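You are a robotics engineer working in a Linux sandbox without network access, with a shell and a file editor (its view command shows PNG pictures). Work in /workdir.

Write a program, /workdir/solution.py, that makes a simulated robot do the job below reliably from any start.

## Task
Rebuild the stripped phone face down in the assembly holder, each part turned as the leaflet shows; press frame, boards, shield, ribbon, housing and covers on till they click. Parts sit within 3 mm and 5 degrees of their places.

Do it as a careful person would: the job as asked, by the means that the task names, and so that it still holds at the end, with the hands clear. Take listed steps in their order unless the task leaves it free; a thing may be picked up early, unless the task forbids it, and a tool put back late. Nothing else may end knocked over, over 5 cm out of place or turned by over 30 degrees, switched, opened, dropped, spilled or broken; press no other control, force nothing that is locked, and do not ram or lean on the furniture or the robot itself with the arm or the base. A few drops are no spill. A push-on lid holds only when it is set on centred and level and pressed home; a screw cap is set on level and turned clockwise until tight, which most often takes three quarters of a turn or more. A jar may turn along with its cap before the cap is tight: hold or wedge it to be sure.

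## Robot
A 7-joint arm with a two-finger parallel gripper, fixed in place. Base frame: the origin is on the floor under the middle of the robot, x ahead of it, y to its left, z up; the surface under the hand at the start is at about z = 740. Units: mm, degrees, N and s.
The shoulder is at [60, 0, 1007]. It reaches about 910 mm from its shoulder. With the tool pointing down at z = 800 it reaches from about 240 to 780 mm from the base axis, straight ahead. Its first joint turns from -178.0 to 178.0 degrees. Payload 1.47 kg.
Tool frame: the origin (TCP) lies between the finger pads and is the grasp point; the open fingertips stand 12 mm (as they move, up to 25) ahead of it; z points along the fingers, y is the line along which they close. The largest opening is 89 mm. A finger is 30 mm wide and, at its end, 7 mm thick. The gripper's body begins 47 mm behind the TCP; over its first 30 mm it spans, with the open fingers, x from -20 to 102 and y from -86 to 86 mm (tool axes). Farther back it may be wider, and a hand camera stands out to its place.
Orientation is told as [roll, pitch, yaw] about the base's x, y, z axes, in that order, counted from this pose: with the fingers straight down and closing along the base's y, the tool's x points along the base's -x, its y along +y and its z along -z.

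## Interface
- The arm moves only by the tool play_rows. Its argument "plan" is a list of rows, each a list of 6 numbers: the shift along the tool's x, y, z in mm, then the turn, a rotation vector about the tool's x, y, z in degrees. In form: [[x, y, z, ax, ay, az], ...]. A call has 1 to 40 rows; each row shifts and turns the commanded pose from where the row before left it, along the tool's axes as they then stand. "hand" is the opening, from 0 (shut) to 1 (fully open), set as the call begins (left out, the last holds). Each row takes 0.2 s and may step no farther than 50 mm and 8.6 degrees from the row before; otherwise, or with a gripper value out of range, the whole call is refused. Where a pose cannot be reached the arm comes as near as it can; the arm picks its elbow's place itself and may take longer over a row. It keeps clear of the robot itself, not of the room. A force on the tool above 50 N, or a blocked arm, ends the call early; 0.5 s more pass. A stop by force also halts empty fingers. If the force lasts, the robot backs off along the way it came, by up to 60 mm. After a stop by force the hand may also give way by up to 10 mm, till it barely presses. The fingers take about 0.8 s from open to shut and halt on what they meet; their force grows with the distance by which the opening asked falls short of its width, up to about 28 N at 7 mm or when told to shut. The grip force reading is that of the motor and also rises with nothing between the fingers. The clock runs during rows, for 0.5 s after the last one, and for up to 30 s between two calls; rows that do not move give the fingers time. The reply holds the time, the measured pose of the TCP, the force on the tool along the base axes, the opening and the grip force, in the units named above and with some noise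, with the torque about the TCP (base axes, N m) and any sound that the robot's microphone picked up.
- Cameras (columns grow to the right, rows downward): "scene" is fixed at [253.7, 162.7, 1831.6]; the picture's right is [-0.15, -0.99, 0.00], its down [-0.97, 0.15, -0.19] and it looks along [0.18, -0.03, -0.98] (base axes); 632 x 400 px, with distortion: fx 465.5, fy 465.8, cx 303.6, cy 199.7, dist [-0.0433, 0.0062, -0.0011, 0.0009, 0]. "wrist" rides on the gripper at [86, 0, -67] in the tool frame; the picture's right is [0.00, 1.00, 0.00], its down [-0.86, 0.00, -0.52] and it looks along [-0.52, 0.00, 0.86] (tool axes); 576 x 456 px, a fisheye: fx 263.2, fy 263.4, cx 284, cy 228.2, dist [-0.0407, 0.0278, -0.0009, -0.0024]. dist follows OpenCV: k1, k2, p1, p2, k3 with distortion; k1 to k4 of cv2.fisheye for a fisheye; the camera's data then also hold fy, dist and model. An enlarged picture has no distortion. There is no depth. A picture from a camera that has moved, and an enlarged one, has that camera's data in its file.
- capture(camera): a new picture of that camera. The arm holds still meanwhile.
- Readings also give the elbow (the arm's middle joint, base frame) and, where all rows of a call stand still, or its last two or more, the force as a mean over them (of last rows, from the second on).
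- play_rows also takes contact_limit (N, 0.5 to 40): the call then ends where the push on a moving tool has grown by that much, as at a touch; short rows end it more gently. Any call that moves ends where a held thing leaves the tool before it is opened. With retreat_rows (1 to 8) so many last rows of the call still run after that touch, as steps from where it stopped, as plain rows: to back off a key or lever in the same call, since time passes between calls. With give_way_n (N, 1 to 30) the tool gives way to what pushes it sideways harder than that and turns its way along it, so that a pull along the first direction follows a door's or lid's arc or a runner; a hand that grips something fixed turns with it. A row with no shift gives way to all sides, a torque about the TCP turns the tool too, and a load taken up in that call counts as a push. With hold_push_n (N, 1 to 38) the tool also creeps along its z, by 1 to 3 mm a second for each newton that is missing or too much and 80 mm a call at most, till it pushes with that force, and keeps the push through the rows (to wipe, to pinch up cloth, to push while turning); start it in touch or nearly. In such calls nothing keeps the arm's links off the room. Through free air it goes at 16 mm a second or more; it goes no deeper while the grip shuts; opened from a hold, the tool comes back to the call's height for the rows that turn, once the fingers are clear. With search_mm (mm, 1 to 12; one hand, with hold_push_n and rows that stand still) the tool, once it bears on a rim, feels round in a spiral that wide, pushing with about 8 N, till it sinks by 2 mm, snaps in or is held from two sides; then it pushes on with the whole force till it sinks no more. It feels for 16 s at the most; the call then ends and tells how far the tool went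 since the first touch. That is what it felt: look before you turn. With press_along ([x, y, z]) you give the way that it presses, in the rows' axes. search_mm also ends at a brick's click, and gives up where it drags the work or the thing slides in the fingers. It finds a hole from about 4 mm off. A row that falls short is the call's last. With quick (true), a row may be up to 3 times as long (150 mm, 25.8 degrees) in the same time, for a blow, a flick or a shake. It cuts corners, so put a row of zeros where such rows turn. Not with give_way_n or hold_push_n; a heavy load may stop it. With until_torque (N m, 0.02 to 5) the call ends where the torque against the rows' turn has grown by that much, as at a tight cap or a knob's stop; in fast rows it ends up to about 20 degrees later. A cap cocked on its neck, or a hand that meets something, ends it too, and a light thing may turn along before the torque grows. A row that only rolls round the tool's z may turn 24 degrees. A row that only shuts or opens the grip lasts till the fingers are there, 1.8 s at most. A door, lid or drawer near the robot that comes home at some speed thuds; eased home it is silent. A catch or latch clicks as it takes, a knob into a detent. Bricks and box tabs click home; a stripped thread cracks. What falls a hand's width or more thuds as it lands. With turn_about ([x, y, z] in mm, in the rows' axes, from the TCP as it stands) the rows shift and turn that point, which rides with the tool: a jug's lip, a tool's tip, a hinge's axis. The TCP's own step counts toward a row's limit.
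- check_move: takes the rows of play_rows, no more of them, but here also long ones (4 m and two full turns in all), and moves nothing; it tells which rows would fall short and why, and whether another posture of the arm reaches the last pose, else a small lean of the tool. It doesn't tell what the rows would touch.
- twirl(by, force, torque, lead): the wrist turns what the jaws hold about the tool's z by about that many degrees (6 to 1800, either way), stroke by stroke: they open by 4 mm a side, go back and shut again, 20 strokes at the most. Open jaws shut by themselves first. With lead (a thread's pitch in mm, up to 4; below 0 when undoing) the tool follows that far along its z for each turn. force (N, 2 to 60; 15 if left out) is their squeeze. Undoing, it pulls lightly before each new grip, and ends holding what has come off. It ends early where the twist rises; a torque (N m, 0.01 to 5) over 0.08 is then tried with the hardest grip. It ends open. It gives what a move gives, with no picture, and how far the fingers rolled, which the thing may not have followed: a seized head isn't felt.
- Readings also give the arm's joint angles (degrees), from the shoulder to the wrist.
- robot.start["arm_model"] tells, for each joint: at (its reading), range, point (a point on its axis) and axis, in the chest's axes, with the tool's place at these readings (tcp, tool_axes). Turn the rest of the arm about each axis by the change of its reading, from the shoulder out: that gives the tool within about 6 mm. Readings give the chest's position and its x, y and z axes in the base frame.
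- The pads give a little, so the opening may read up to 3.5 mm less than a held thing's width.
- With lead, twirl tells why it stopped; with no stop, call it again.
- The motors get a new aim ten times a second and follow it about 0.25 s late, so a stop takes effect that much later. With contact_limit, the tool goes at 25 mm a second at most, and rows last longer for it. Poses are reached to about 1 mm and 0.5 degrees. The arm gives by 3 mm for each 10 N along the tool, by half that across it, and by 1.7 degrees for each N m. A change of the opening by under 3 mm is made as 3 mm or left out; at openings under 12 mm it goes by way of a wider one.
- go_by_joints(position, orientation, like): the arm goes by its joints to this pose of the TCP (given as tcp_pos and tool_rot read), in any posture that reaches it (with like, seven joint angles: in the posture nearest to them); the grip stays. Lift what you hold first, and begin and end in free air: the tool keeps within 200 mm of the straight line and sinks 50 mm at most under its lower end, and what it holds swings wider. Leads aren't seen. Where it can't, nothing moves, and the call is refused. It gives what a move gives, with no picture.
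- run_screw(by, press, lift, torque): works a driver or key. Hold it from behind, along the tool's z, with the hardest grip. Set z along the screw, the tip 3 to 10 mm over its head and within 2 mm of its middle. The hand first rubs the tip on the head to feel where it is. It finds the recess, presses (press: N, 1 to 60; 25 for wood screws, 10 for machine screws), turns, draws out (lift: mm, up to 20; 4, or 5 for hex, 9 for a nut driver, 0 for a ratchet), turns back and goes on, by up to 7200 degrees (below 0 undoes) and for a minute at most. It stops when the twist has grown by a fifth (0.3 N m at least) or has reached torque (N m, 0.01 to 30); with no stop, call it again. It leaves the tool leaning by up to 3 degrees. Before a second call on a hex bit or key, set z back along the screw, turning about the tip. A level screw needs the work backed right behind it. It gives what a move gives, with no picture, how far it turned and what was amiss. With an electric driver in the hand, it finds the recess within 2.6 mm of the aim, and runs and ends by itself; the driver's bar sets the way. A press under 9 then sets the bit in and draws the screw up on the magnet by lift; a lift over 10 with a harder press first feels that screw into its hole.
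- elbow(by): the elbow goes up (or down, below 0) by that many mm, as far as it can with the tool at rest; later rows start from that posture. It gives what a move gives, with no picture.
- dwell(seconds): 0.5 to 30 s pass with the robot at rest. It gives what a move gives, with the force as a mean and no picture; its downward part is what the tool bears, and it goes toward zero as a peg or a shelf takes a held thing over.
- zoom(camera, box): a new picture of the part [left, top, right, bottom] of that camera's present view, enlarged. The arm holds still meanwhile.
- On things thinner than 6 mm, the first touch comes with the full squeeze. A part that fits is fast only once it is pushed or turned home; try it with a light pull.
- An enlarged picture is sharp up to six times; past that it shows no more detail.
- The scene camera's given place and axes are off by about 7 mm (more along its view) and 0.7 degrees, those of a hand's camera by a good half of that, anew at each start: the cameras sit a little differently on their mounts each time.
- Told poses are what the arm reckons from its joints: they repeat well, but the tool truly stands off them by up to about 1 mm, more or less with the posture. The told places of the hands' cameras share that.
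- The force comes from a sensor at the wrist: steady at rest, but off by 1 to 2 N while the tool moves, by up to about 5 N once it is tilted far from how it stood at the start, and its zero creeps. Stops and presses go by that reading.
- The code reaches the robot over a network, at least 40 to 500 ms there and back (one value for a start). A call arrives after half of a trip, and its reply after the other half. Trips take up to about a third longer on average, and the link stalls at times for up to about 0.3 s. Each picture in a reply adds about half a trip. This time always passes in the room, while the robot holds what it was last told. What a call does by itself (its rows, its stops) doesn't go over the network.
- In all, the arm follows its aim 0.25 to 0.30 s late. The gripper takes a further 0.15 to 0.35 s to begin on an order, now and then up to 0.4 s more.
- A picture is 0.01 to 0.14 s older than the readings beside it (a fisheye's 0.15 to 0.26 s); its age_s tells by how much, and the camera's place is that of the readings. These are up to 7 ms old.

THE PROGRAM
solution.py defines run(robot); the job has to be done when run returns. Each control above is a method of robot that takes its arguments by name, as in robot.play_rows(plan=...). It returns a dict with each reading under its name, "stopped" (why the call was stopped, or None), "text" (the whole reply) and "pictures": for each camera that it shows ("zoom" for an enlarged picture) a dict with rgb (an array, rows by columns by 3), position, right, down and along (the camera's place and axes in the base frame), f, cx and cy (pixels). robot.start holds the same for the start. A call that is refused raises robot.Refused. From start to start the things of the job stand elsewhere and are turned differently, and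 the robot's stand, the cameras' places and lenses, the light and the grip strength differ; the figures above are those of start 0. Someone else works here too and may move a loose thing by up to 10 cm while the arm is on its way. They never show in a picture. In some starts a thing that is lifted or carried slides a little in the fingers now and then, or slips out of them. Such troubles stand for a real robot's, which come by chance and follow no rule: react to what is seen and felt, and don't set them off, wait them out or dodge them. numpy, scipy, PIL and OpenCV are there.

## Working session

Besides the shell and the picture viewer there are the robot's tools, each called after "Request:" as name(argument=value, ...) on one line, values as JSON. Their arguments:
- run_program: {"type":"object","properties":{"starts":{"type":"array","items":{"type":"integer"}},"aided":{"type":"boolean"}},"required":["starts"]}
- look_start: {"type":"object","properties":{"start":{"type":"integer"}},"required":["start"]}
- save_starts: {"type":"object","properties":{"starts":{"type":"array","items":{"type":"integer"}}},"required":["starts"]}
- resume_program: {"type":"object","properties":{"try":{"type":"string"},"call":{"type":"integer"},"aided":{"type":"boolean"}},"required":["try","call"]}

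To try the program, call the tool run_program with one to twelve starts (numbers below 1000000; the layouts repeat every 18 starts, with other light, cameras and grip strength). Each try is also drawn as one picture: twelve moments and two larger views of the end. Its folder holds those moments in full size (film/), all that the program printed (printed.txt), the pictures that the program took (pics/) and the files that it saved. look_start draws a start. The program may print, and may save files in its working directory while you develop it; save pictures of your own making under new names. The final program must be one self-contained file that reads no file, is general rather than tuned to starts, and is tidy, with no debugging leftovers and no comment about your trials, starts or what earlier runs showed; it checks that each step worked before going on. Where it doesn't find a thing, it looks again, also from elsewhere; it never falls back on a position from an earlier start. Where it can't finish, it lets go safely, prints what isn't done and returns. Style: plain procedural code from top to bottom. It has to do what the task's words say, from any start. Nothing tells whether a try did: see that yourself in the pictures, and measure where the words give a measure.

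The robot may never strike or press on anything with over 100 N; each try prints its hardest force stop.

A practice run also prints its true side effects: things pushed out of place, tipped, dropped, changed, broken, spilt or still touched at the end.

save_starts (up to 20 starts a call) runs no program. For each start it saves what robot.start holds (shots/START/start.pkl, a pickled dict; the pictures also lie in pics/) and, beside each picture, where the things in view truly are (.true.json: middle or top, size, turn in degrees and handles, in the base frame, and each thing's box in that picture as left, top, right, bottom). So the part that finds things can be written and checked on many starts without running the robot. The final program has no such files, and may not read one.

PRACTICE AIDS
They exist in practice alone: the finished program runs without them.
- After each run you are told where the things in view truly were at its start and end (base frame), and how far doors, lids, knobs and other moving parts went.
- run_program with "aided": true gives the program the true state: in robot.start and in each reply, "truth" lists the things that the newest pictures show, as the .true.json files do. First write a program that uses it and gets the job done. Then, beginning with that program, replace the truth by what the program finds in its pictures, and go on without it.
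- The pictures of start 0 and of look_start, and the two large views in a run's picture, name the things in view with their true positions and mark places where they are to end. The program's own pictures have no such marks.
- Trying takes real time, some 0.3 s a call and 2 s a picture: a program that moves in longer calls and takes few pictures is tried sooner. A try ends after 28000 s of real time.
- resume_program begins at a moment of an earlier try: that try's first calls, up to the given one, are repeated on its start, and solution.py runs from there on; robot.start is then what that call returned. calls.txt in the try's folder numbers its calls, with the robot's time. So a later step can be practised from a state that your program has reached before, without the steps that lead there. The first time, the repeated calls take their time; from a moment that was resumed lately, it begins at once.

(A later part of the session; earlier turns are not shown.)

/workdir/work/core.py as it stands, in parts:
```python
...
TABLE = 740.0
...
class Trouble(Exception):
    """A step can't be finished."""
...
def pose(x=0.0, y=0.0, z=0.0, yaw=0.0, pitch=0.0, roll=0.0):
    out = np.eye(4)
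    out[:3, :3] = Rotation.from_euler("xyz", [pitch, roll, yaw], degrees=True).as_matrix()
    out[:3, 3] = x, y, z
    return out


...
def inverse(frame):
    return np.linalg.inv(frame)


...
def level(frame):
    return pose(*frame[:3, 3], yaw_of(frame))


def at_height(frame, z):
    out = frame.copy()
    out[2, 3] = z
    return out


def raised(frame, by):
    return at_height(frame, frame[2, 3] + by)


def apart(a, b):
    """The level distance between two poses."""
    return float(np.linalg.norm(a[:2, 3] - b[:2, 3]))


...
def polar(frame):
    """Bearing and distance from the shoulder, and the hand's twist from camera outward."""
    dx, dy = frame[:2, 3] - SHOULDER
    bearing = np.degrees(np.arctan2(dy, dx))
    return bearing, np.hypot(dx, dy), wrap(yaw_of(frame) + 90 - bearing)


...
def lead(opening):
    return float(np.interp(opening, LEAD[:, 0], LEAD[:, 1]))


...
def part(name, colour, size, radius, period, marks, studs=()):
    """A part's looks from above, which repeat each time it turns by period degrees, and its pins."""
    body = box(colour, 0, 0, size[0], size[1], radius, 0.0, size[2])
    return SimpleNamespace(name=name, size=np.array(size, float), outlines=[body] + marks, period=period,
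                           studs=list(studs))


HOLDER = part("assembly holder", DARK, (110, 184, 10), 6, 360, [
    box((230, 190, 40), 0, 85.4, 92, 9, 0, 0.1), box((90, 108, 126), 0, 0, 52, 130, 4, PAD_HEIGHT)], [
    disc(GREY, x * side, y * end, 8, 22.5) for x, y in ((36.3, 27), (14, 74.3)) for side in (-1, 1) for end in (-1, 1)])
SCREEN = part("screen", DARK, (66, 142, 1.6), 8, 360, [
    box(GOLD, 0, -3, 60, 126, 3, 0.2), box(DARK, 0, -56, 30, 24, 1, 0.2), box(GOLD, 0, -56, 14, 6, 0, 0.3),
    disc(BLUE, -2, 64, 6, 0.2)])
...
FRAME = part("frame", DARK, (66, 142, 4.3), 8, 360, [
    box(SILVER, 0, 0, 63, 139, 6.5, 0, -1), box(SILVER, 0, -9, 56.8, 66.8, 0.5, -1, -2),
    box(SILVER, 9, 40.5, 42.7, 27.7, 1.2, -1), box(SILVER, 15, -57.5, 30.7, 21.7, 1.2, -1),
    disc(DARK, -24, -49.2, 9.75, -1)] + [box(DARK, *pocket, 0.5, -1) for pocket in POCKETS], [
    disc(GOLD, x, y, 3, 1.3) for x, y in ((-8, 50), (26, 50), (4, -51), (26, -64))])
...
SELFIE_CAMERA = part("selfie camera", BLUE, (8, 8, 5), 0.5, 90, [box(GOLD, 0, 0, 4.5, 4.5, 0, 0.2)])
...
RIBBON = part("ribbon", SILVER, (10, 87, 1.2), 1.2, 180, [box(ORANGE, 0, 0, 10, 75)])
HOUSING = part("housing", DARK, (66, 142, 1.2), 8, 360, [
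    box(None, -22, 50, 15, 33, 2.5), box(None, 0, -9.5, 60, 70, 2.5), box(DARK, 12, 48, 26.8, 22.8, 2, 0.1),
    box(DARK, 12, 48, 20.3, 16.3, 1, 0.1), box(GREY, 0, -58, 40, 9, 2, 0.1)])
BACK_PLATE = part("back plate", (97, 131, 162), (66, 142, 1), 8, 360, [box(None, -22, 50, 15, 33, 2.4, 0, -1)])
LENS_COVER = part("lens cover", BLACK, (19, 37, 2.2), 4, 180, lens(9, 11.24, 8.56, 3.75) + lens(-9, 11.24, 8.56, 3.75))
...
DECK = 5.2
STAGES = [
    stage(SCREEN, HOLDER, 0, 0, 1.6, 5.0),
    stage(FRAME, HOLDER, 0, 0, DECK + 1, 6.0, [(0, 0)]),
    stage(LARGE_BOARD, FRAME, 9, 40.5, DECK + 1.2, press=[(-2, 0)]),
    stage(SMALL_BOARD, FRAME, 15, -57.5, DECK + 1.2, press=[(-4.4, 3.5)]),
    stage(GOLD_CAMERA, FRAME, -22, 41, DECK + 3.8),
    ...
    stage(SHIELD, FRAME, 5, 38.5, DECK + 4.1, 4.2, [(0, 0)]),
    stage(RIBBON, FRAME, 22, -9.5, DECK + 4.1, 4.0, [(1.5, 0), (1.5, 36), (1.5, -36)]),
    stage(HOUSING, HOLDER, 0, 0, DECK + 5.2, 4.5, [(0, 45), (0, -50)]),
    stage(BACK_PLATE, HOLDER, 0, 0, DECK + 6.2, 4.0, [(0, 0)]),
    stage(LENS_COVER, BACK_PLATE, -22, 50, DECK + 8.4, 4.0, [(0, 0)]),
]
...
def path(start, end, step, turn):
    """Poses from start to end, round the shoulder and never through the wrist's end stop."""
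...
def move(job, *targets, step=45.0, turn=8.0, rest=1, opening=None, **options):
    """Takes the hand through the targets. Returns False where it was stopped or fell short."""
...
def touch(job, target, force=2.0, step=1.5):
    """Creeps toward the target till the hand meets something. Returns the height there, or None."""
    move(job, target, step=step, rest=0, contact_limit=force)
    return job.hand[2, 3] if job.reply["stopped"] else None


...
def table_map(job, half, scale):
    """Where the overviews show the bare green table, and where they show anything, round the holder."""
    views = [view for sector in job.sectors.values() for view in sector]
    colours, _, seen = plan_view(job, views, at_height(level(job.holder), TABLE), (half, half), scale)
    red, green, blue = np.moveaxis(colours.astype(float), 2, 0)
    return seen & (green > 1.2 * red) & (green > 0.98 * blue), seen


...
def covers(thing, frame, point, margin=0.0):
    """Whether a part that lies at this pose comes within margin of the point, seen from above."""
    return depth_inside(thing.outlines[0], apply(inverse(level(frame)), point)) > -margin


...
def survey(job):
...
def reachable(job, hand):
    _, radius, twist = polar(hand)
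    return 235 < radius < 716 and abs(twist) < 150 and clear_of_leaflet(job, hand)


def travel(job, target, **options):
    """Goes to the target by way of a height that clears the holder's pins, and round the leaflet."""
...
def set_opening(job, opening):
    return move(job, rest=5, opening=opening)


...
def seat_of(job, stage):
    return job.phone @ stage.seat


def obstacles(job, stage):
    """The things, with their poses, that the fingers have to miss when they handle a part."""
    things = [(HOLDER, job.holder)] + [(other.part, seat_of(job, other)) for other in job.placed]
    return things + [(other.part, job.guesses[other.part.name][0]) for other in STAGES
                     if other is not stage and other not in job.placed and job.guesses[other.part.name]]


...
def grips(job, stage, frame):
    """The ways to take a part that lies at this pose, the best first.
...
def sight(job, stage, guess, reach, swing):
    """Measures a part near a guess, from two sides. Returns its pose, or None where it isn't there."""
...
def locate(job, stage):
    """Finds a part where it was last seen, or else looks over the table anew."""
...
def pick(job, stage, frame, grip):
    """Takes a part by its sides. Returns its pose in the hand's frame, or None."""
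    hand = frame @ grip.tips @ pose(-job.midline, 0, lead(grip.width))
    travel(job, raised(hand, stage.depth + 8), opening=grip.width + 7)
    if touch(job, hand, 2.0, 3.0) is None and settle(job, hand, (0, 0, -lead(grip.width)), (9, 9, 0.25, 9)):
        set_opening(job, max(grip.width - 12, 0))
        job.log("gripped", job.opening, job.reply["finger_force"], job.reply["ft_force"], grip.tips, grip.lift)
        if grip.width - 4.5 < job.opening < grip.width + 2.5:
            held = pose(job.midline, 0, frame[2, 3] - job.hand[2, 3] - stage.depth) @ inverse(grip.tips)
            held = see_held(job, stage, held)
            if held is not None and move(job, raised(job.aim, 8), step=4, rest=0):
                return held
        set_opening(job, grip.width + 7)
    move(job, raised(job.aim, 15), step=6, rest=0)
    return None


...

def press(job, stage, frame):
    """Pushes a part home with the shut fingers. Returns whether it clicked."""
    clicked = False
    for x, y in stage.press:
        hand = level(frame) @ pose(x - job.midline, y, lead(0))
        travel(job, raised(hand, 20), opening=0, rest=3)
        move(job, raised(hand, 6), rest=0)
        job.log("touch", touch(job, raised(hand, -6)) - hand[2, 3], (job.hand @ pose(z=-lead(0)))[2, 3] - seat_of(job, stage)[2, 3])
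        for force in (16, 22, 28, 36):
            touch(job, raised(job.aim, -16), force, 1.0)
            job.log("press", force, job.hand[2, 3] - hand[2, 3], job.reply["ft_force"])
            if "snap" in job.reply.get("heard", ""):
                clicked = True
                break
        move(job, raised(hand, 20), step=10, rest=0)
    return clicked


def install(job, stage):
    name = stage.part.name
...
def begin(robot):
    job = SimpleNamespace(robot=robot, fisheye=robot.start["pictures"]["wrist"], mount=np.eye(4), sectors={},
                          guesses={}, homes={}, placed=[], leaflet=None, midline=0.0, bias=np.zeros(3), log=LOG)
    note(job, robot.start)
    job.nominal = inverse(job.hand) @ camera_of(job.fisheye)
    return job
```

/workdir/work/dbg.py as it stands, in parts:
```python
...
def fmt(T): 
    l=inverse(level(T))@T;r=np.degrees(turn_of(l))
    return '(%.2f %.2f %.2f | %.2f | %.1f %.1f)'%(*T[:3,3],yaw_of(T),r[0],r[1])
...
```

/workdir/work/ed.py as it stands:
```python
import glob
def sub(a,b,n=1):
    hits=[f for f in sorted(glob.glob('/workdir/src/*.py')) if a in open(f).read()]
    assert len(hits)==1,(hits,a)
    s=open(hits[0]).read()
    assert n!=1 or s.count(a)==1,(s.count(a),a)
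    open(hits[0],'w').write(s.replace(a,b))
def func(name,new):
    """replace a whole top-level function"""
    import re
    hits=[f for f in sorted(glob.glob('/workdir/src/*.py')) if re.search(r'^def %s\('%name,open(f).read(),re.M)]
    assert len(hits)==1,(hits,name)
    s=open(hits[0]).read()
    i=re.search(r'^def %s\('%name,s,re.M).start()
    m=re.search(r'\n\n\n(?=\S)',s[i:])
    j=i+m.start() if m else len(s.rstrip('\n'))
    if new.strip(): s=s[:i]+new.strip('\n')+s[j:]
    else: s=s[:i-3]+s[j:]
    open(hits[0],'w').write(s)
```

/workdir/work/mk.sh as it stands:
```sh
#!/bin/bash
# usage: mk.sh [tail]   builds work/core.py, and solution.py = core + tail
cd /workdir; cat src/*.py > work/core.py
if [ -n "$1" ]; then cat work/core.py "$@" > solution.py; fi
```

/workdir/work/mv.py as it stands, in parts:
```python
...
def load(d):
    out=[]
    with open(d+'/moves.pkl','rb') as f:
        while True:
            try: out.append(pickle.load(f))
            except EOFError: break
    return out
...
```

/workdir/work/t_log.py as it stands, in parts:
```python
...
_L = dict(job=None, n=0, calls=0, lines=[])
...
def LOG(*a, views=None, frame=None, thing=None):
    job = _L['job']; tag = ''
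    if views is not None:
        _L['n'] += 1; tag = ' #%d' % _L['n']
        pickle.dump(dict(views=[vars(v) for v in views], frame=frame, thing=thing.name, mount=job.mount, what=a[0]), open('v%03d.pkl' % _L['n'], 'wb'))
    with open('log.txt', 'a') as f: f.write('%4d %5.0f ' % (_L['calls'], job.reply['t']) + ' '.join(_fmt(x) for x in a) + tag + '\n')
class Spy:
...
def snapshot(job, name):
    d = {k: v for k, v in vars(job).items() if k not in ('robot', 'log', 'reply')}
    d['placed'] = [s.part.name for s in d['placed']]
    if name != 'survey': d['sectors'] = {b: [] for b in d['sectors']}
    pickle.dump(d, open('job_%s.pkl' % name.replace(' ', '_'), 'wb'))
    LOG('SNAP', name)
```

```bash
cd /workdir && cat > work/lg.sh <<'EOF'
#!/bin/bash
# usage: lg.sh RUNGLOB pattern
for d in /workdir/runs/$1*; do echo "== $d"; grep -E "$2" $d/log.txt | cut -c1-${3:-170}; done
EOF
chmod +x work/lg.sh; grep -v -E "spot|guesses|SNAP" runs/024_start2/log.txt | cut -c1-190
```

```text
  31    48 bias [-1.32 -0.05  0.18] (0.05 86.55 67.70 | 0.09 | 148.9 0.0) [array([-0.08,  0.08, -0.09]), array([ 0.06, -0.01,  0.07]), array([-0.05, -0.1 , -0.17]), array([-0.01,  0.1 ,  0.1
  31    48 calib 0.07 (-2.58 1.70 4.79 | 0.09 | -0.2 -0.4) (445.74 74.61 750.00 | -90.11 | -0.0 -0.2) #1
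  35    58 felt 0.37 (-2.58 1.89 4.47 | 0.09 | -0.2 -0.4) (445.74 74.61 750.37 | -90.11 | -0.0 -0.2)
  35    58 leaflet 0.94 (632.04 192.92 740.00 | -101.11 | 60.0 0.0)
  39    96 sight screen 0.90 (437.67 365.17 755.36 | -108.68 | -0.0 -0.1) 0.89 (437.67 365.17 755.36 | -108.68 | -0.0 -0.1) #2
  43   106 settle 2 [ 1.48  0.53  0.2  -0.08]
  44   108 gripped 66.00 28.50 [0.1, 0.4, 0.9] (0.00 0.00 -5.00 | 0.00 | 0.0 0.0) 0.40
  45   108 held screen 0.99 0.99 (0.18 1.18 -15.34 | -0.08 | -0.0 0.4) [ 0.2   0.12 -0.2 ] #3
  48   114 held screen 0.96 0.96 (0.18 1.16 -15.34 | -0.10 | -0.1 0.3) [ 0.09  0.27 -0.17] #4
  49   114 base assembly holder 0.91 (-0.34 0.15 -0.03 | -0.05 | -0.0 0.0) #5
  59   133 settle 9 [ 0.1  -0.21 -0.1  -0.06]
  60   135 down False (-0.21 0.20 0.70 | 0.06 | 0.1 0.3) [0.2, 0.4, 0.2]
  66   149 sight screen 0.86 (445.79 75.05 760.07 | -90.10 | -0.1 -0.2) 0.86 (445.79 75.05 760.06 | -90.10 | -0.1 -0.2) #6
  66   149 placed screen (-0.09 -0.10 0.13 | 0.06 | -0.1 -0.1)
  70   159 sight frame 0.46 (468.54 459.49 756.73 | -108.62 | 0.2 0.2) 0.80 (469.32 459.70 757.99 | -108.69 | -0.0 -0.1) #7
  73   167 settle 1 [ 2.95  0.78 -0.17 -0.29]
  74   169 gripped 66.00 27.90 [0.2, 0.7, 0.8] (0.00 0.00 -6.00 | 0.00 | 0.0 0.0) 1.50
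  75   169 held frame 0.55 0.81 (0.16 2.57 -14.54 | -0.07 | 0.2 0.3) [0.04 0.2  0.14] #8
  78   177 held frame 0.83 0.83 (0.16 2.57 -14.50 | -0.08 | 0.2 0.3) [ 0.01 -0.19 -0.18] #9
  79   177 base assembly holder 0.90 (0.16 0.04 -0.03 | -0.03 | -0.0 0.0) #10
  83   185 settle 3 [ 0.08  0.31  0.14 -0.  ]
  84   188 down True (0.31 0.12 1.76 | 0.00 | 0.2 -0.0) [0.4, 0.0, 0.8]
  90   201 sight frame 0.82 (446.13 74.65 766.23 | -90.26 | -0.1 -0.1) 0.82 (446.13 74.65 766.23 | -90.26 | -0.1 -0.2) #11
  90   201 placed frame (0.17 0.19 1.72 | -0.07 | -0.0 0.0)
  93   208 touch -3.66 -1.94
  94   211 press 16 -3.86 [-0.6, 0.1, 3.0]
  95   211 TEXT ['heard: snap']
  95   215 press 22 -5.16 [-0.7, 0.1, 3.0]
 100   225 sight frame 0.76 (446.20 74.40 764.71 | -90.16 | -0.1 -0.3) 0.75 (446.19 74.39 764.69 | -90.16 | -0.1 -0.3) #12
 100   225 pressed frame (0.42 0.26 0.20 | 0.02 | -0.1 -0.2)
 104   235 sight large board 0.93 (500.53 -66.66 754.86 | -86.65 | -0.2 -0.0) 0.93 (500.53 -66.66 754.85 | -86.64 | -0.3 -0.0) #13
 108   244 settle 2 [-0.18  0.45 -0.02 -0.45]
 109   246 gripped 41.90 27.80 [0.4, 0.2, 0.5] (0.00 6.00 -3.70 | 0.00 | 0.0 0.0) 4.06
 110   246 held large board 0.83 0.83 (0.19 -6.35 -20.37 | -0.19 | 0.1 -0.3) [0.16 0.25 0.17] #14
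 113   252 held large board 0.98 0.98 (0.19 -6.28 -20.32 | -0.20 | -0.0 -0.3) [ 0.22  0.   -0.11] #15
 114   252 base frame 0.85 (-0.07 0.10 0.02 | 0.05 | 0.0 0.0) #16
 117   258 settle 2 [ 0.13  0.12  0.3  -0.11]
 118   259 down False (0.02 0.07 3.46 | 0.11 | 0.1 -0.6) [0.0, -0.2, 0.5]
 124   272 sight large board 0.96 (486.74 65.19 766.58 | -89.53 | -0.1 -0.3) 0.96 (486.74 65.19 766.57 | -89.50 | -0.2 -0.3) #17
 124   272 placed large board (0.17 -0.04 1.69 | 0.58 | -0.0 0.0)
 127   278 touch 0.50 2.19
 128   281 press 16 0.40 [-0.4, 0.1, 3.1]
 129   281 TEXT ['heard: snap']
 129   285 press 22 -0.80 [-0.9, 0.0, 3.5]
 134   295 sight large board 0.98 (486.98 65.54 765.77 | -90.02 | -0.1 -0.1) 0.98 (487.02 65.52 765.84 | -89.85 | -0.0 -0.5) #18
 134   295 pressed large board (-0.18 0.21 0.88 | 0.09 | 0.0 0.2)
 138   305 sight small board 0.92 (450.50 -69.80 754.41 | -86.64 | -0.3 0.1) 0.92 (450.50 -69.79 754.41 | -86.63 | -0.5 0.2) #19
 144   317 settle 4 [-0.63  1.   -0.05 -0.24]
 145   320 gripped 30.10 27.80 [0.7, 0.3, 0.7] (0.00 0.00 -3.70 | 0.00 | 0.0 0.0) 3.80
 146   320 held small board 0.78 0.75 (0.24 -0.83 -21.47 | 0.29 | -0.4 -0.5) [-0.21  0.27  0.19] #20
 149   325 held small board 0.89 0.89 (0.24 -0.82 -21.46 | 0.43 | -0.8 -0.5) [0.17 0.16 0.02] #21
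 150   325 base frame 0.87 (0.05 0.05 -0.02 | 0.11 | 0.0 0.0) #22
 160   343 settle 9 [-0.12 -0.07  0.39 -0.43]
 161   344 down False (-0.28 -0.12 4.01 | 0.33 | -0.7 -0.6) [0.9, 0.1, 0.6]
 167   357 sight small board 0.83 (389.12 59.64 766.82 | -89.97 | 0.0 -0.2) 0.83 (389.12 59.63 766.80 | -89.93 | -0.1 -0.3) #23
 167   357 placed small board (-0.14 0.30 1.70 | 0.03 | 0.1 0.1)
 170   362 touch 2.16 3.86
 171   362 TEXT ['heard: snap']
 171   365 press 16 0.66 [0.3, -0.3, 2.7]
 176   374 sight small board 0.92 (388.94 59.71 765.43 | -90.08 | -0.2 -0.3) 0.93 (388.93 59.71 765.43 | -90.05 | -0.4 -0.4) #24
 176   374 pressed small board (-0.21 0.12 0.32 | -0.08 | -0.1 -0.0)
 180   384 sight gold camera 0.69 (458.65 184.18 759.87 | -94.22 | -0.0 0.3) 0.69 (458.73 184.33 760.08 | -94.52 | -0.5 1.2) #25
 184   392 settle 2 [ 0.23  0.69  0.14 -0.22]
 185   395 gripped 10.80 28.30 [0.8, 0.0, 1.1] (0.00 5.00 -3.70 | 0.00 | 0.0 0.0) 2.90
 186   395 held gold camera 0.95 0.95 (0.17 -4.72 -21.66 | -0.01 | -1.0 0.4) [-0.13 -0.02 -0.08] #26
 189   400 held gold camera 0.85 0.85 (0.18 -4.66 -21.62 | -0.05 | -1.1 0.5) [-0.07 -0.09  0.07] #27
 190   400 base frame 0.82 (-0.01 -0.38 0.03 | -0.11 | 0.0 0.0) #28
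 197   412 settle 6 [-0.12  0.01 -0.19 -0.35]
 198   414 down False (0.10 0.12 2.59 | 0.26 | -1.0 0.4) [1.1, 0.2, 1.2]
 204   426 sight gold camera 0.93 (487.40 96.09 768.06 | -90.34 | -0.1 0.0) 0.93 (487.38 96.09 768.05 | -90.61 | -0.7 0.3) #29
 204   426 placed gold camera (0.43 0.45 0.69 | -0.23 | 0.0 0.3)
 208   436 sight large camera 0.94 (461.42 227.84 759.56 | -93.97 | 0.0 0.0) 0.94 (461.42 227.84 759.56 | -93.98 | 0.1 0.0) #30
 212   444 settle 2 [ 0.68  0.45 -0.07 -0.47]
 213   446 gripped 13.90 27.10 [0.5, 0.2, 1.2] (0.00 -5.00 -3.70 | 0.00 | 0.0 0.0) 2.91
 214   446 held large camera 0.91 0.91 (0.21 5.98 -21.86 | -0.03 | -0.0 0.2) [-0.12  0.05  0.02] #31
 217   451 held large camera 0.81 0.81 (0.20 6.05 -21.80 | -0.02 | -0.1 0.3) [-0.09  0.16 -0.23] #32
 218   451 base frame 0.75 (-0.17 0.02 0.03 | -0.01 | 0.0 0.0) #33
 224   462 settle 5 [ 0.05 -0.18  0.17 -0.4 ]
 225   463 down False (-0.38 0.05 3.04 | 0.40 | 0.1 0.2) [1.0, 0.1, 1.0]
 231   476 sight large camera 0.79 (505.52 96.69 767.92 | -90.48 | 0.1 0.0) 0.78 (505.52 96.69 767.92 | -90.48 | 0.4 0.1) #34
 231   476 placed large camera (-0.03 0.55 0.56 | -0.36 | 0.2 0.3)
 235   485 sight ear speaker 0.92 (416.57 187.00 759.03 | -93.97 | -0.1 -0.1) 0.92 (416.57 187.00 759.03 | -93.97 | -1.0 -0.3) #35
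 242   499 settle 5 [ 1.1   0.66 -0.07 -0.27]
 243   501 gripped 16.10 27.70 [0.8, 0.1, 1.2] (0.00 5.00 -3.70 | 0.00 | 0.0 0.0) 2.50
 244   501 held ear speaker 0.82 0.82 (0.16 -3.68 -21.91 | -0.02 | -0.3 -0.2) [ 0.39 -0.09  0.16] #36
 247   506 held ear speaker 0.85 0.85 (0.19 -3.65 -21.86 | 0.03 | -0.4 0.1) [ 0.13 -0.17 -0.2 ] #37
 248   506 base frame 0.67 (-0.02 0.19 -0.01 | 0.06 | -0.0 0.0) #38
 251   512 settle 2 [ 0.06  0.   -0.27 -0.29]
 252   514 down False (0.20 -0.06 2.87 | 0.29 | -0.2 -0.1) [1.0, 0.0, 1.7]
 258   526 sight ear speaker 0.90 (508.53 57.02 767.65 | -88.61 | -0.1 -0.0) 0.90 (508.53 57.02 767.64 | -88.51 | -0.6 -0.3) #39
 258   526 placed ear speaker (-0.35 0.46 1.02 | 1.46 | 0.0 0.2)
 262   534 sight selfie camera 1.00 (484.97 205.04 750.81 | -49.36 | 0.0 -0.1) 1.00 (484.97 205.03 750.80 | -49.28 | -0.0 -0.5) #40
 264   539 settle 0 [ 0.9   0.59  0.18 -0.26]
 265   541 gripped 8.10 27.80 [1.0, -0.1, 1.4] (0.00 -8.00 -3.70 | 0.00 | 0.0 0.0) 4.50
 266   541 held selfie camera 0.37 0.80 (0.23 9.27 -21.26 | -0.04 | 1.5 0.4) [-0.03  0.29 -0.2 ] #41
 269   547 held selfie camera 0.97 0.97 (0.23 9.28 -21.24 | -0.09 | 1.5 0.1) [-0.    0.15 -0.23] #42
 270   547 base frame 0.61 (0.06 -0.06 0.01 | 0.00 | -0.0 0.0) #43
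 277   560 settle 6 [ 0.    0.13 -0.19 -0.37]
 278   561 down False (0.03 0.10 4.98 | 0.37 | 1.4 0.1) [0.9, 0.0, 1.3]
 284   573 sight selfie camera 0.90 (508.20 76.70 767.58 | -89.61 | -0.0 -0.1) 0.90 (508.20 76.70 767.58 | -89.60 | -0.1 -0.4) #44
 284   573 placed selfie camera (-0.08 0.16 0.54 | 0.46 | 0.1 0.2)
 288   583 sight vibration motor 0.94 (377.86 233.49 758.67 | -88.91 | -0.3 0.0) 0.94 (377.87 233.50 758.66 | -85.10 | -2.1 0.1) #45
 292   591 settle 2 [ 1.12  1.02  0.11 -0.11]
 293   593 gripped 8.70 28.20 [1.0, -0.3, 1.4] (0.00 0.00 -3.70 | 0.00 | 0.0 0.0) 2.32
 294   593 held vibration motor 0.86 0.86 (0.20 1.00 -21.44 | -0.01 | 1.4 -0.5) [ 0.04 -0.02  0.01] #46
 297   598 held vibration motor 0.92 0.91 (0.18 1.11 -21.45 | 0.00 | 0.5 -0.0) [-0.17 -0.   -0.27] #47
 298   598 base frame 0.93 (0.05 0.03 -0.02 | -0.05 | 0.0 0.0) #48
 301   604 settle 2 [-0.07  0.15  0.02 -0.31]
 302   605 down False (0.25 0.17 2.40 | 0.31 | 0.4 -0.1) [0.6, -0.2, 1.2]
 308   618 sight vibration motor 0.92 (396.89 99.22 767.04 | -92.75 | -0.0 -0.0) 0.92 (396.90 99.23 767.06 | -96.82 | -0.6 -0.8) #49
 308   618 placed vibration motor (-0.53 0.00 0.42 | 0.36 | 0.0 0.2)
 312   627 sight loudspeaker 0.92 (335.92 236.24 758.95 | -94.04 | -0.0 0.1) 0.86 (335.93 236.17 758.97 | -94.57 | -0.2 1.4) #50
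 318   639 settle 4 [ 1.    1.04 -0.03 -0.14]
 319   641 gripped 16.70 27.60 [1.0, -0.4, 1.2] (0.00 6.00 -3.70 | 0.00 | 0.0 0.0) 2.01
 320   641 held loudspeaker 0.40 0.88 (0.18 -4.92 -21.80 | -0.09 | -0.0 0.7) [ 0.15 -0.1   0.14] #51
 323   646 held loudspeaker 0.86 0.86 (0.18 -4.89 -21.80 | -0.12 | -0.5 0.9) [ 0.23  0.1  -0.13] #52
 324   646 base frame 0.89 (-0.73 -0.11 0.03 | -0.28 | -0.0 0.0) #53
 331   659 settle 6 [-0.06 -0.09  0.02 -0.17]
 332   661 down True (0.41 0.30 1.98 | 0.18 | -0.3 0.8) [0.7, -0.2, 1.7]
 338   673 sight loudspeaker 0.91 (384.50 95.58 767.57 | -90.25 | 0.0 -0.1) 0.90 (384.50 95.58 767.58 | -90.02 | 0.2 -0.8) #54
 338   673 placed loudspeaker (0.37 0.03 0.59 | 0.14 | 0.1 0.2)
 342   683 sight headphone jack 0.97 (375.00 189.63 759.50 | -93.93 | 0.1 -0.0) 0.97 (375.00 189.63 759.50 | -93.88 | 0.2 -0.2) #55
 347   693 settle 3 [ 0.96  1.39 -0.09 -0.13]
 348   695 gripped 7.10 28.20 [0.7, -0.4, 1.6] (0.00 6.00 -3.70 | 0.00 | 0.0 0.0) 4.80
 349   695 held headphone jack 0.74 0.74 (0.18 -5.14 -21.52 | -0.08 | 0.2 1.2) [ 0.12  0.2  -0.1 ] #56
 352   700 held headphone jack 0.66 0.66 (0.16 -5.07 -21.50 | -0.11 | 0.2 0.7) [ 0.21 -0.25 -0.15] #57
 353   700 base frame 0.82 (0.22 0.27 -0.02 | -0.04 | 0.0 0.0) #58
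 365   722 settle 11 [-0.13  0.08 -0.16 -0.12]
 366   723 down False (0.28 -0.17 5.16 | 0.12 | 0.1 0.5) [1.4, -0.7, 1.6]
 372   736 sight headphone jack 0.89 (385.57 81.53 767.46 | -90.41 | -0.0 -0.2) 0.89 (385.58 81.53 767.46 | -90.27 | -0.1 -1.6) #59
 372   736 placed headphone jack (-0.31 -0.08 0.23 | 0.02 | 0.1 0.0)
 376   745 sight battery 0.95 (360.82 -93.24 757.93 | -86.53 | -0.4 -0.0) 0.95 (360.81 -93.24 757.92 | -86.53 | -0.5 -0.1) #60
 378   751 settle 0 [-1.18  0.93 -0.21 -0.43]
 379   753 gripped 56.10 27.90 [1.0, -0.2, 2.2] (0.00 2.00 -4.20 | 0.00 | 0.0 0.0) 2.79
 380   753 held battery 0.91 0.93 (-0.01 -3.25 -18.28 | 0.15 | -0.5 0.2) [-0.18  0.05 -0.37] #61
 383   759 held battery 0.93 0.93 (0.01 -3.11 -18.15 | 0.15 | -0.4 0.1) [ 0.22 -0.15  0.51] #62
 384   759 base frame 0.78 (-0.05 -0.10 0.02 | 0.13 | 0.0 -0.0) #63
 391   772 settle 6 [ 0.06  0.14 -0.35  0.06]
 392   773 down False (0.15 -0.06 2.44 | -0.06 | -0.5 0.0) [1.2, -0.7, 1.3]
 398   786 sight battery 0.94 (437.44 74.70 766.87 | -90.51 | -0.1 -0.2) 0.94 (437.44 74.70 766.88 | -90.51 | -0.1 -0.3) #64
 398   786 placed battery (0.18 0.44 0.19 | -0.21 | -0.0 0.0)
 402   796 sight shield 0.93 (332.89 192.31 756.50 | -93.96 | -0.4 -0.2) 0.93 (332.89 192.31 756.48 | -93.96 | -0.6 -0.3) #65
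 407   806 settle 3 [ 1.11  1.02  0.15 -0.16]
 408   809 gripped 18.90 28.00 [1.2, -0.6, 1.9] (0.00 2.00 -4.20 | 0.00 | 0.0 0.0) 2.94
 409   809 held shield 1.00 0.76 (0.21 -1.08 -21.31 | 0.09 | -0.0 0.3) [ 0.07 -0.33 -0.06] #66
 412   814 held shield 0.79 0.79 (0.20 -1.06 -21.31 | 0.13 | -0.2 0.0) [-0.06 -0.   -0.01] #67
 413   814 base frame 0.69 (-0.29 -0.09 -0.01 | -0.05 | -0.0 0.0) #68
 423   832 settle 9 [-0.14  0.06 -0.1  -0.39]
 424   833 down False (-0.14 0.14 2.44 | 0.39 | -0.2 -0.2) [1.3, -0.6, 1.8]
 430   846 sight shield 0.98 (484.63 69.92 769.62 | -90.13 | -0.0 -0.3) 0.98 (484.63 69.92 769.61 | -90.05 | -0.0 -0.6) #69
 430   846 placed shield (0.02 0.25 1.79 | 0.22 | 0.1 -0.1)
 433   851 touch -0.84 0.95
 434   851 TEXT ['heard: snap']
 434   854 press 16 -2.04 [0.2, -0.7, 3.2]
 439   865 sight shield 0.91 (484.91 69.92 768.66 | -90.09 | -0.1 -0.2) 0.92 (484.90 69.92 768.64 | -90.04 | -0.2 -0.5) #70
 439   865 pressed shield (0.02 0.52 0.83 | 0.26 | -0.0 0.0)
 443   874 sight ribbon 0.87 (481.23 -112.23 754.86 | -86.59 | -0.1 0.3) 0.87 (481.24 -112.23 754.85 | -86.58 | -0.1 0.9) #71
 446   882 settle 1 [-1.05  0.62  0.16 -0.09]
 447   884 gripped 9.90 27.80 [1.4, -0.3, 1.8] (0.00 2.50 -4.00 | 0.00 | 0.0 0.0) 3.20
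 448   884 held ribbon 1.00 1.00 (0.17 -3.37 -21.15 | -0.06 | -0.1 -0.2) [ 0.33 -0.1   0.19] #72
 451   889 held ribbon 1.00 0.57 (0.17 -3.34 -21.12 | -0.03 | -0.0 -0.1) [-0.09  0.2   0.02] #73
 452   889 base frame 0.90 (0.12 0.13 0.02 | -0.02 | 0.0 0.0) #74
 462   908 settle 9 [-0.2   0.18  0.23  0.06]
 463   909 down False (-0.03 0.40 2.87 | -0.06 | -0.1 -0.3) [1.2, -0.7, 2.1]
 469   922 sight ribbon 0.91 (436.64 53.00 769.40 | -90.52 | -0.1 -0.6) 0.91 (436.64 53.00 769.39 | -90.53 | -0.0 -2.0) #75
 469   922 placed ribbon (0.11 0.23 1.40 | -0.15 | -0.0 -0.4)
 472   928 touch -0.72 0.68
 473   928 TEXT ['heard: snap']
 473   931 press 16 -2.02 [0.3, -0.9, 4.3]
 477   938 touch -1.82 -0.42
 478   941 press 16 -2.02 [0.7, -0.5, 4.4]
 479   944 press 22 -2.12 [0.3, -0.8, 5.8]
 480   948 press 28 -2.22 [-0.3, -1.1, 7.1]
 481   953 press 36 -2.92 [-12.2, -2.5, 39.1]
 485   960 touch -1.92 -0.52
 486   963 press 16 -2.02 [0.6, -0.7, 4.0]
 487   966 press 22 -2.12 [0.6, -0.9, 4.4]
 488   970 press 28 -2.12 [0.6, -1.0, 4.5]
 489   974 press 36 -2.22 [-0.7, -1.0, 6.0]
 494   984 sight ribbon 0.91 (436.54 52.93 767.71 | -90.37 | 0.0 -0.4) 0.91 (436.57 52.93 767.76 | -90.36 | -0.0 -1.7) #76
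 494   984 pressed ribbon (0.17 0.13 -0.29 | 0.00 | 0.1 -0.2)
 498   994 sight housing 0.86 (390.38 -209.53 754.70 | -81.97 | -0.1 -0.2) 0.86 (390.38 -209.53 754.70 | -81.97 | -0.1 -0.2) #77
 500  1000 settle 0 [ 0.04  0.88  0.04 -0.07]
 501  1002 gripped 66.00 28.10 [1.3, -1.1, 2.8] (0.00 0.00 -4.50 | 0.00 | 0.0 0.0) 1.50
 502  1002 held housing 0.86 0.87 (0.29 0.39 -15.80 | 0.23 | 0.3 -0.7) [ 0.09  0.03 -0.02] #78
 505  1009 held housing 0.79 0.81 (0.10 0.40 -15.67 | -0.05 | 0.1 -0.4) [ 0.18 -0.17  0.01] #79
 506  1009 base assembly holder 0.88 (0.21 0.02 -0.03 | 0.20 | -0.0 0.0) #80
 510  1016 settle 3 [ 0.26  0.31 -0.16  0.08]
 511  1019 down True (-0.19 -0.03 2.46 | -0.08 | 0.3 -0.8) [1.2, -0.8, 2.5]
 517  1032 sight housing 0.67 (446.22 74.91 771.00 | -90.30 | -0.2 0.0) 0.67 (446.22 74.91 770.99 | -90.30 | -0.2 -0.0) #81
 517  1032 placed housing (-0.06 0.15 2.05 | -0.12 | -0.1 0.3)
 520  1038 touch -0.52 1.52
 521  1041 press 16 -0.72 [1.0, -1.0, 4.8]
 522  1045 press 22 -0.82 [0.6, -0.8, 5.5]
 523  1045 TEXT ['heard: snap']
 523  1049 press 28 -1.52 [-0.6, -1.7, 5.2]
 527  1057 touch -1.62 0.43
 528  1059 press 16 -1.72 [0.5, -1.2, 4.4]
 529  1062 press 22 -1.82 [0.3, -1.2, 5.2]
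 530  1066 press 28 -1.92 [-0.9, -1.3, 6.5]
 531  1070 press 36 -1.72 [-1.2, -1.3, 8.4]
 536  1081 sight housing 0.77 (446.41 75.26 770.10 | -90.19 | -0.1 -0.1) 0.76 (446.42 75.26 770.10 | -90.19 | -0.1 -0.1) #82
 536  1081 pressed housing (-0.42 0.34 1.15 | -0.01 | 0.0 0.2)
 540  1091 sight back plate 0.80 (404.70 -308.78 755.10 | -81.99 | -0.0 -0.2) 0.80 (404.70 -308.78 755.10 | -81.99 | -0.0 -0.2) #83
 542  1096 settle 0 [-0.48  0.03 -0.07 -0.19]
 543  1099 gripped 66.00 27.80 [1.5, -0.6, 2.6] (0.00 0.00 -4.00 | 0.00 | 0.0 0.0) 1.50
 544  1099 held back plate 1.00 1.00 (0.11 -0.22 -16.24 | -0.11 | -0.2 -0.4) [ 0.08 -0.11  0.15] #84
 547  1106 held back plate 0.89 0.89 (0.11 -0.17 -16.19 | -0.11 | -0.2 -0.3) [0.03 0.09 0.01] #85
 548  1106 base assembly holder 0.88 (-0.08 -0.16 -0.03 | -0.02 | -0.0 0.0) #86
 552  1114 settle 3 [0.21 0.05 0.33 0.01]
 553  1116 down True (-0.05 0.11 3.07 | -0.01 | 0.2 -0.5) [1.6, -1.1, 2.9]
 559  1130 sight back plate 0.76 (446.01 75.20 772.63 | -90.24 | -0.1 -0.2) 0.76 (446.01 75.20 772.62 | -90.24 | -0.1 -0.2) #87
 559  1130 placed back plate (-0.26 0.09 2.71 | -0.04 | 0.0 0.1)
 562  1136 touch -0.55 2.16
 563  1139 press 16 -0.55 [0.6, -0.9, 4.4]
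 564  1139 TEXT ['heard: snap']
 564  1142 press 22 -1.65 [0.0, -1.1, 5.2]
 569  1153 sight back plate 0.83 (446.38 75.26 771.76 | -90.24 | 0.0 -0.2) 0.82 (446.38 75.26 771.76 | -90.24 | 0.0 -0.2) #88
 569  1153 pressed back plate (-0.33 0.46 1.84 | -0.04 | 0.1 0.0)
 573  1163 sight lens cover 0.92 (288.32 217.38 756.98 | -93.92 | 0.1 0.3) 0.91 (288.32 217.39 756.96 | -93.90 | 0.1 0.9) #89
 577  1171 settle 2 [ 0.66  0.84 -0.06 -0.22]
 578  1174 gripped 18.90 27.40 [1.4, -0.7, 1.8] (0.00 0.00 -4.00 | 0.00 | 0.0 0.0) 2.50
 579  1174 held lens cover 0.87 0.87 (0.23 0.38 -21.68 | -0.04 | 0.1 1.4) [ 0.19 -0.13 -0.17] #90
 582  1179 held lens cover 0.89 0.89 (0.23 0.41 -21.66 | -0.04 | 0.1 1.2) [ 0.14  0.01 -0.01] #91
 583  1179 base back plate 0.97 (-0.25 -0.29 0.02 | 0.08 | 0.0 0.0) #92
 589  1191 settle 5 [ 0.01  0.01 -0.29  0.02]
 590  1192 down False (-0.09 0.09 3.19 | -0.02 | 0.1 0.9) [1.4, -0.8, 3.0]
 596  1204 sight lens cover 0.91 (495.81 97.15 775.14 | -90.00 | 0.1 -0.1) 0.89 (495.85 97.12 775.23 | -90.00 | 0.2 1.0) #93
 596  1204 placed lens cover (-0.12 0.10 3.21 | 0.12 | 0.3 0.2)
 599  1211 touch -1.06 2.15
 600  1211 TEXT ['heard: snap']
 600  1214 press 16 -2.26 [1.0, -0.9, 3.2]
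 605  1224 sight lens cover 0.98 (496.39 97.08 774.26 | -89.95 | 0.3 0.4) 0.97 (496.39 97.08 774.26 | -89.90 | 0.5 0.9) #94
 605  1224 pressed lens cover (-0.05 0.67 2.33 | 0.17 | 0.5 0.7)
```

View /workdir/runs/024_start2/film.png

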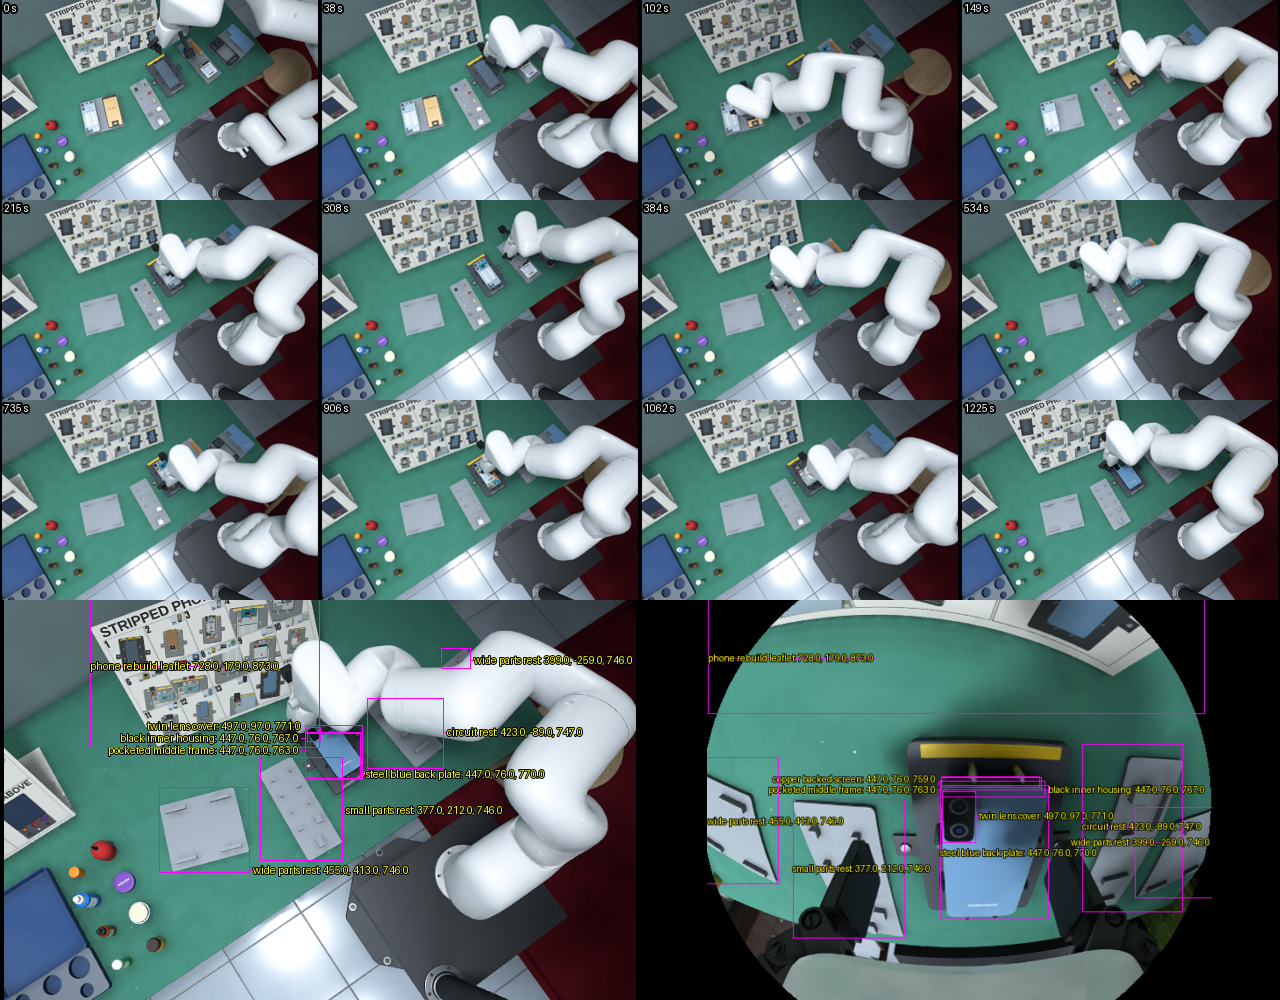

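```bash
cd /workdir && grep -E "placed|pressed|TEXT|down|bias|felt" runs/024_start0/log.txt | cut -c1-150 | head -40; tail -28 runs/024_start0/log.txt | cut -c1-190
```

```text
  31    53 bias [-0.81  0.98  0.08] (-0.03 86.00 66.65 | 0.04 | 148.8 -0.0) [array([ 0.01, -0.07,  0.11]), array([ 0.1 , -0.06, -0.04]), array([-0.03,
  35    63 felt 0.18 (0.05 0.94 -11.00 | -0.36 | -0.3 -0.0) (496.93 76.39 750.18 | -89.98 | 0.1 0.1)
  55   135 down True (0.37 0.06 0.28 | 0.02 | 0.1 -0.2) [-0.2, -0.5, 0.7]
  61   149 placed screen (0.06 0.02 -0.05 | -0.00 | -0.1 -0.2)
  80   191 down True (0.16 0.19 1.50 | -0.09 | 0.1 -0.5) [0.2, -0.7, 0.8]
  86   205 placed frame (-0.32 -0.01 0.87 | -0.31 | -0.3 -0.1)
  91   215 TEXT ['heard: snap']
  96   230 pressed frame (-0.48 0.45 0.16 | -0.17 | -0.1 0.0)
 119   276 down False (0.17 0.18 4.26 | 0.06 | -0.3 -0.6) [0.2, -0.9, 0.3]
 125   290 placed large board (0.27 -0.15 1.65 | -0.30 | -0.0 -0.1)
 130   299 TEXT ['heard: snap']
 135   314 pressed large board (0.12 -0.07 0.12 | 0.34 | -0.1 -0.6)
 158   359 down False (-0.30 -0.20 4.39 | -0.10 | -0.3 -1.1) [0.3, -0.7, 0.4]
 164   372 placed small board (-0.27 -0.08 1.59 | -0.30 | -0.0 -0.2)
 168   377 TEXT ['heard: snap']
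 173   391 pressed small board (-0.10 0.14 0.31 | -0.28 | -0.3 -0.2)
 198   438 down False (0.26 -0.11 2.77 | 0.23 | -0.3 -0.2) [-0.2, -0.3, 0.7]
 204   451 placed gold camera (0.06 0.05 0.14 | 0.38 | -0.0 0.0)
 220   482 down False (0.40 -0.01 2.84 | -0.24 | 0.1 -0.8) [0.3, -0.9, 1.0]
 226   495 placed large camera (-0.47 0.34 0.39 | 0.20 | 0.0 -0.0)
 243   527 down False (0.09 -0.32 2.40 | -0.00 | -1.1 -0.1) [0.1, -0.7, 0.7]
 249   540 placed ear speaker (0.18 0.36 -0.16 | 0.06 | -0.2 -0.1)
 273   587 down False (0.06 0.40 4.39 | -0.28 | 1.3 1.2) [0.3, -1.0, 0.8]
 279   600 placed selfie camera (-0.18 0.57 -0.09 | 0.01 | -0.0 -0.1)
 309   657 down False (-0.02 0.24 2.63 | 0.19 | 1.1 0.2) [0.5, -1.3, 0.7]
 315   671 placed vibration motor (-0.04 -0.02 -0.21 | 0.39 | -0.1 0.0)
 332   703 down False (0.15 0.18 1.98 | 0.27 | -0.6 -0.3) [-0.1, -1.3, 0.7]
 338   716 placed loudspeaker (-0.17 0.43 -0.24 | -0.03 | -0.1 -0.1)
 348   736 TEXT ['stopped in row 10: the held thing left the tool; the commanded pose is now the measured one']
 327   694 base frame 0.91 (-0.05 -0.29 0.02 | 0.00 | -0.0 -0.0) #53
 331   702 settle 3 [-0.12 -0.14  0.33 -0.27]
 332   703 down False (0.15 0.18 1.98 | 0.27 | -0.6 -0.3) [-0.1, -1.3, 0.7]
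 336   712 spot loudspeaker 0.76 (435.99 97.55 766.65 | -91.16 | 0.0 0.0)
 338   716 spot loudspeaker 0.74 (436.21 97.61 766.65 | -89.59 | 0.0 0.0)
 338   716 sight loudspeaker 0.90 (435.95 97.39 766.41 | -90.11 | -0.1 -0.0) 0.90 (435.95 97.38 766.40 | -90.07 | -0.2 -0.1) #54
 338   716 placed loudspeaker (-0.17 0.43 -0.24 | -0.03 | -0.1 -0.1)
 338   716 SNAP loudspeaker
 340   721 spot headphone jack 0.76 (529.09 184.21 756.00 | -104.36 | 0.0 0.0)
 342   726 spot headphone jack 0.77 (528.58 186.26 756.00 | -104.36 | 0.0 0.0)
 342   726 sight headphone jack 0.83 (530.54 185.65 758.81 | -105.36 | 0.0 0.0) 0.83 (530.54 185.65 758.81 | -105.35 | 0.1 0.0) #55
 344   732 settle 0 [-0.24  0.56  0.01  0.04]
 345   734 gripped 7.30 28.30 [0.3, -1.3, 0.6] (0.00 6.00 -3.70 | 0.00 | 0.0 0.0) 4.68
 346   734 held headphone jack 0.78 0.70 (0.05 -6.47 -21.33 | 0.16 | -0.1 -0.1) [-0.02  0.35 -0.11] #56
 348   736 TEXT ['stopped in row 10: the held thing left the tool; the commanded pose is now the measured one']
 350   744 spot headphone jack 0.02 (540.74 168.18 758.81 | -104.67 | 0.0 0.0)
 370   766 guesses headphone jack [(0.53, 470.0, 86.0, -130), (0.45, 501.0, -385.0, -49), (0.45, 582.0, 35.0, -180)]
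 372   779 spot headphone jack 0.40 (467.44 75.17 756.00 | -126.98 | 0.0 0.0)
 374   784 spot headphone jack 0.37 (468.11 85.59 756.00 | -128.37 | 0.0 0.0)
 374   784 sight headphone jack 0.57 (473.16 79.49 766.98 | -127.46 | -0.0 0.0) 0.57 (473.16 79.49 766.98 | -127.48 | -0.1 0.2) #57
 374   784 Traceback (most recent call last):
  File "solution.py", line 1106, in run
    install(job, stage); snapshot(job, stage.part.name)
    ~~~~~~~^^^^^^^^^^^^
  File "solution.py", line 1041, in install
    raise Trouble("no grip for " + name)
<run_path>.Trouble: no grip for headphone jack
```

```bash
cd /workdir/work && python3 - <<'EOF'
from ed import *
sub('''    stage(RIBBON, FRAME, 22, -9.5, DECK + 4.1, 4.0, [(1.5, 0), (1.5, 36), (1.5, -36)]),
    stage(HOUSING, HOLDER, 0, 0, DECK + 5.2, 4.5, [(0, 45), (0, -50)]),
    stage(BACK_PLATE, HOLDER, 0, 0, DECK + 6.2, 4.0, [(0, 0)]),
    stage(LENS_COVER, BACK_PLATE, -22, 50, DECK + 8.4, 4.0, [(0, 0)]),''','''    stage(RIBBON, FRAME, 22, -9.5, DECK + 3.8, 4.0, [(1.5, 0), (1.5, 36), (1.5, -36)]),
    stage(HOUSING, HOLDER, 0, 0, DECK + 6.1, 4.5, [(0, 42), (0, -50)]),
    stage(BACK_PLATE, HOLDER, 0, 0, DECK + 7.4, 4.0, [(0, 0)]),
    stage(LENS_COVER, BACK_PLATE, -22, 50, DECK + 9.7, 4.0, [(0, 0)]),''')
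func('press','''
def press(job, stage, frame):
    """Pushes a part home with the shut fingers. Returns whether it clicked."""
    for x, y in stage.press:
        hand = level(frame) @ pose(x - job.midline, y, lead(0))
        travel(job, raised(hand, 20), opening=0, rest=3)
        move(job, raised(hand, 6), rest=0)
        job.log("touch", touch(job, raised(hand, -6)) - hand[2, 3], (job.hand @ pose(z=-lead(0)))[2, 3] - seat_of(job, stage)[2, 3])
        for force in (16, 23, 30, 36):
            touch(job, raised(job.aim, -16), force, 1.0)
            clicked = "snap" in job.reply.get("heard", "")
            if clicked:
                break
        job.log("press", force, (job.hand @ pose(z=-lead(0)))[2, 3] - seat_of(job, stage)[2, 3], job.reply["ft_force"])
        move(job, raised(hand, 20), step=10, rest=0)
        if clicked:
            return True
    return False
''')
func('install','''
def free_spot(job):
    """A bare spot on the table near the holder, with room for the fingers."""
    half, scale = 320, 0.25
    bare, _ = table_map(job, half, scale)
    room = cv2.distanceTransform(np.pad(bare, 1).astype(np.uint8), cv2.DIST_L2, 5)[1:-1, 1:-1] / scale
    rows, columns = np.nonzero(room > 15)
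    x, y = columns / scale - half, rows / scale - half
    for index in np.argsort(np.hypot(x, y) - 20 * np.minimum(room[rows, columns], 40)):
        spot = at_height(level(job.holder), TABLE) @ pose(x[index], y[index])
        if 280 < polar(spot)[1] < 660 and all(reachable(job, spot @ pose(z=25, yaw=turn)) for turn in (-70, 0, 70)):
            return spot
    raise Trouble("there is no room on the table")


def set_aside(job, stage, held, grip):
    """Puts the held part down on the table."""
    target = raised(free_spot(job), stage.part.size[2])
    over = target @ inverse(level(held))
    if travel(job, raised(over, 8), step=35):
        touch(job, raised(over, -4))
        set_opening(job, grip.width + 7)
        move(job, raised(job.aim, 18), step=6, rest=0)
        job.guesses[stage.part.name] = [target]
        job.log("aside", stage.part.name, target)


def lies_on_something(job, stage, frame):
    return any(covers(thing, place, frame[:3, 3], 3) and np.prod(thing.size[:2]) > np.prod(stage.part.size[:2])
               for thing, place in obstacles(job, stage))


def clear_strays(job):
    """Takes small parts that lie on the holder or on other parts out of the way."""
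    for stage in STAGES:
        for attempt in range(3):
            if stage.part is not SELFIE_CAMERA:
                break
            frame = locate(job, stage)
            job.log("stray", frame, inverse(job.holder) @ frame, lies_on_something(job, stage, frame))
            if not lies_on_something(job, stage, frame):
                break
            options = grips(job, stage, level(frame))
            if not options:
                raise Trouble("no grip for stray")
            held = pick(job, stage, level(frame), options[0])
            if held is not None:
                set_aside(job, stage, held, options[0])


def install(job, stage):
    name = stage.part.name
    for attempt in range(4):
        frame = locate(job, stage)
        seat = seat_of(job, stage)
        if apart(frame, seat) < 3:
            break
        options = grips(job, stage, level(frame))
        if not options:
            raise Trouble("no grip for " + name)
        held = pick(job, stage, level(frame), options[0])
        if held is not None and options[0].lift > 6:
            set_aside(job, stage, held, options[0])
        elif held is not None and place(job, stage, held, options[0]):
            job.guesses[name] = [seat_of(job, stage)]
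        elif held is not None:
            job.log("LOST", name, job.hand, frame, seat)
            job.guesses[name] = [at_height(job.hand @ held, TABLE + 16)]
    else:
        raise Trouble("lost " + name)
    job.log("placed", name, inverse(seat) @ frame)
    if stage.press:
        job.log("CLICK", name, press(job, stage, frame))
        frame = sight(job, stage, seat, 6, 6)
        job.log("pressed", name, inverse(seat) @ frame)
    if stage.part is FRAME:
        job.phone = frame @ inverse(stage.seat)
    job.placed.append(stage)
''')
sub('(9, 9, 0.25, 9)','(0.7, 0.9, 0.25, 9)')
EOF
cat > t_first.py <<'EOF'
def run(robot):
    job = _L['job'] = begin(Spy(robot))
    try:
        survey(job); snapshot(job, 'survey')
        clear_strays(job); snapshot(job, 'strays')
    except Exception:
        LOG('FAIL', traceback.format_exc()[-400:].replace('\n', ' '))
    for stage in STAGES:
        try:
            install(job, stage); snapshot(job, stage.part.name)
        except Exception:
            LOG('FAIL', traceback.format_exc()[-200:].replace('\n', ' '))
            if stage.part in (SCREEN, FRAME, BACK_PLATE): break
EOF
cd /workdir; work/mk.sh work/t_log.py work/t_first.py; python3 - <<'EOF'
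import sys;sys.path.insert(0,'/workdir/work')
from dbg import *
for r in ('024_start0','024_start2'):
    job=SimpleNamespace(**pickle.load(open(f'/workdir/runs/{r}/job_survey.pkl','rb')))
    print(fmt(free_spot(job)),fmt(job.holder))
EOF
```

```text
(556.96 -15.60 740.00 | -89.98 | 0.0 0.0) (496.93 76.39 750.18 | -89.98 | 0.1 0.1)
(525.93 170.45 740.00 | -90.11 | 0.0 0.0) (445.74 74.61 750.37 | -90.11 | -0.0 -0.2)
```

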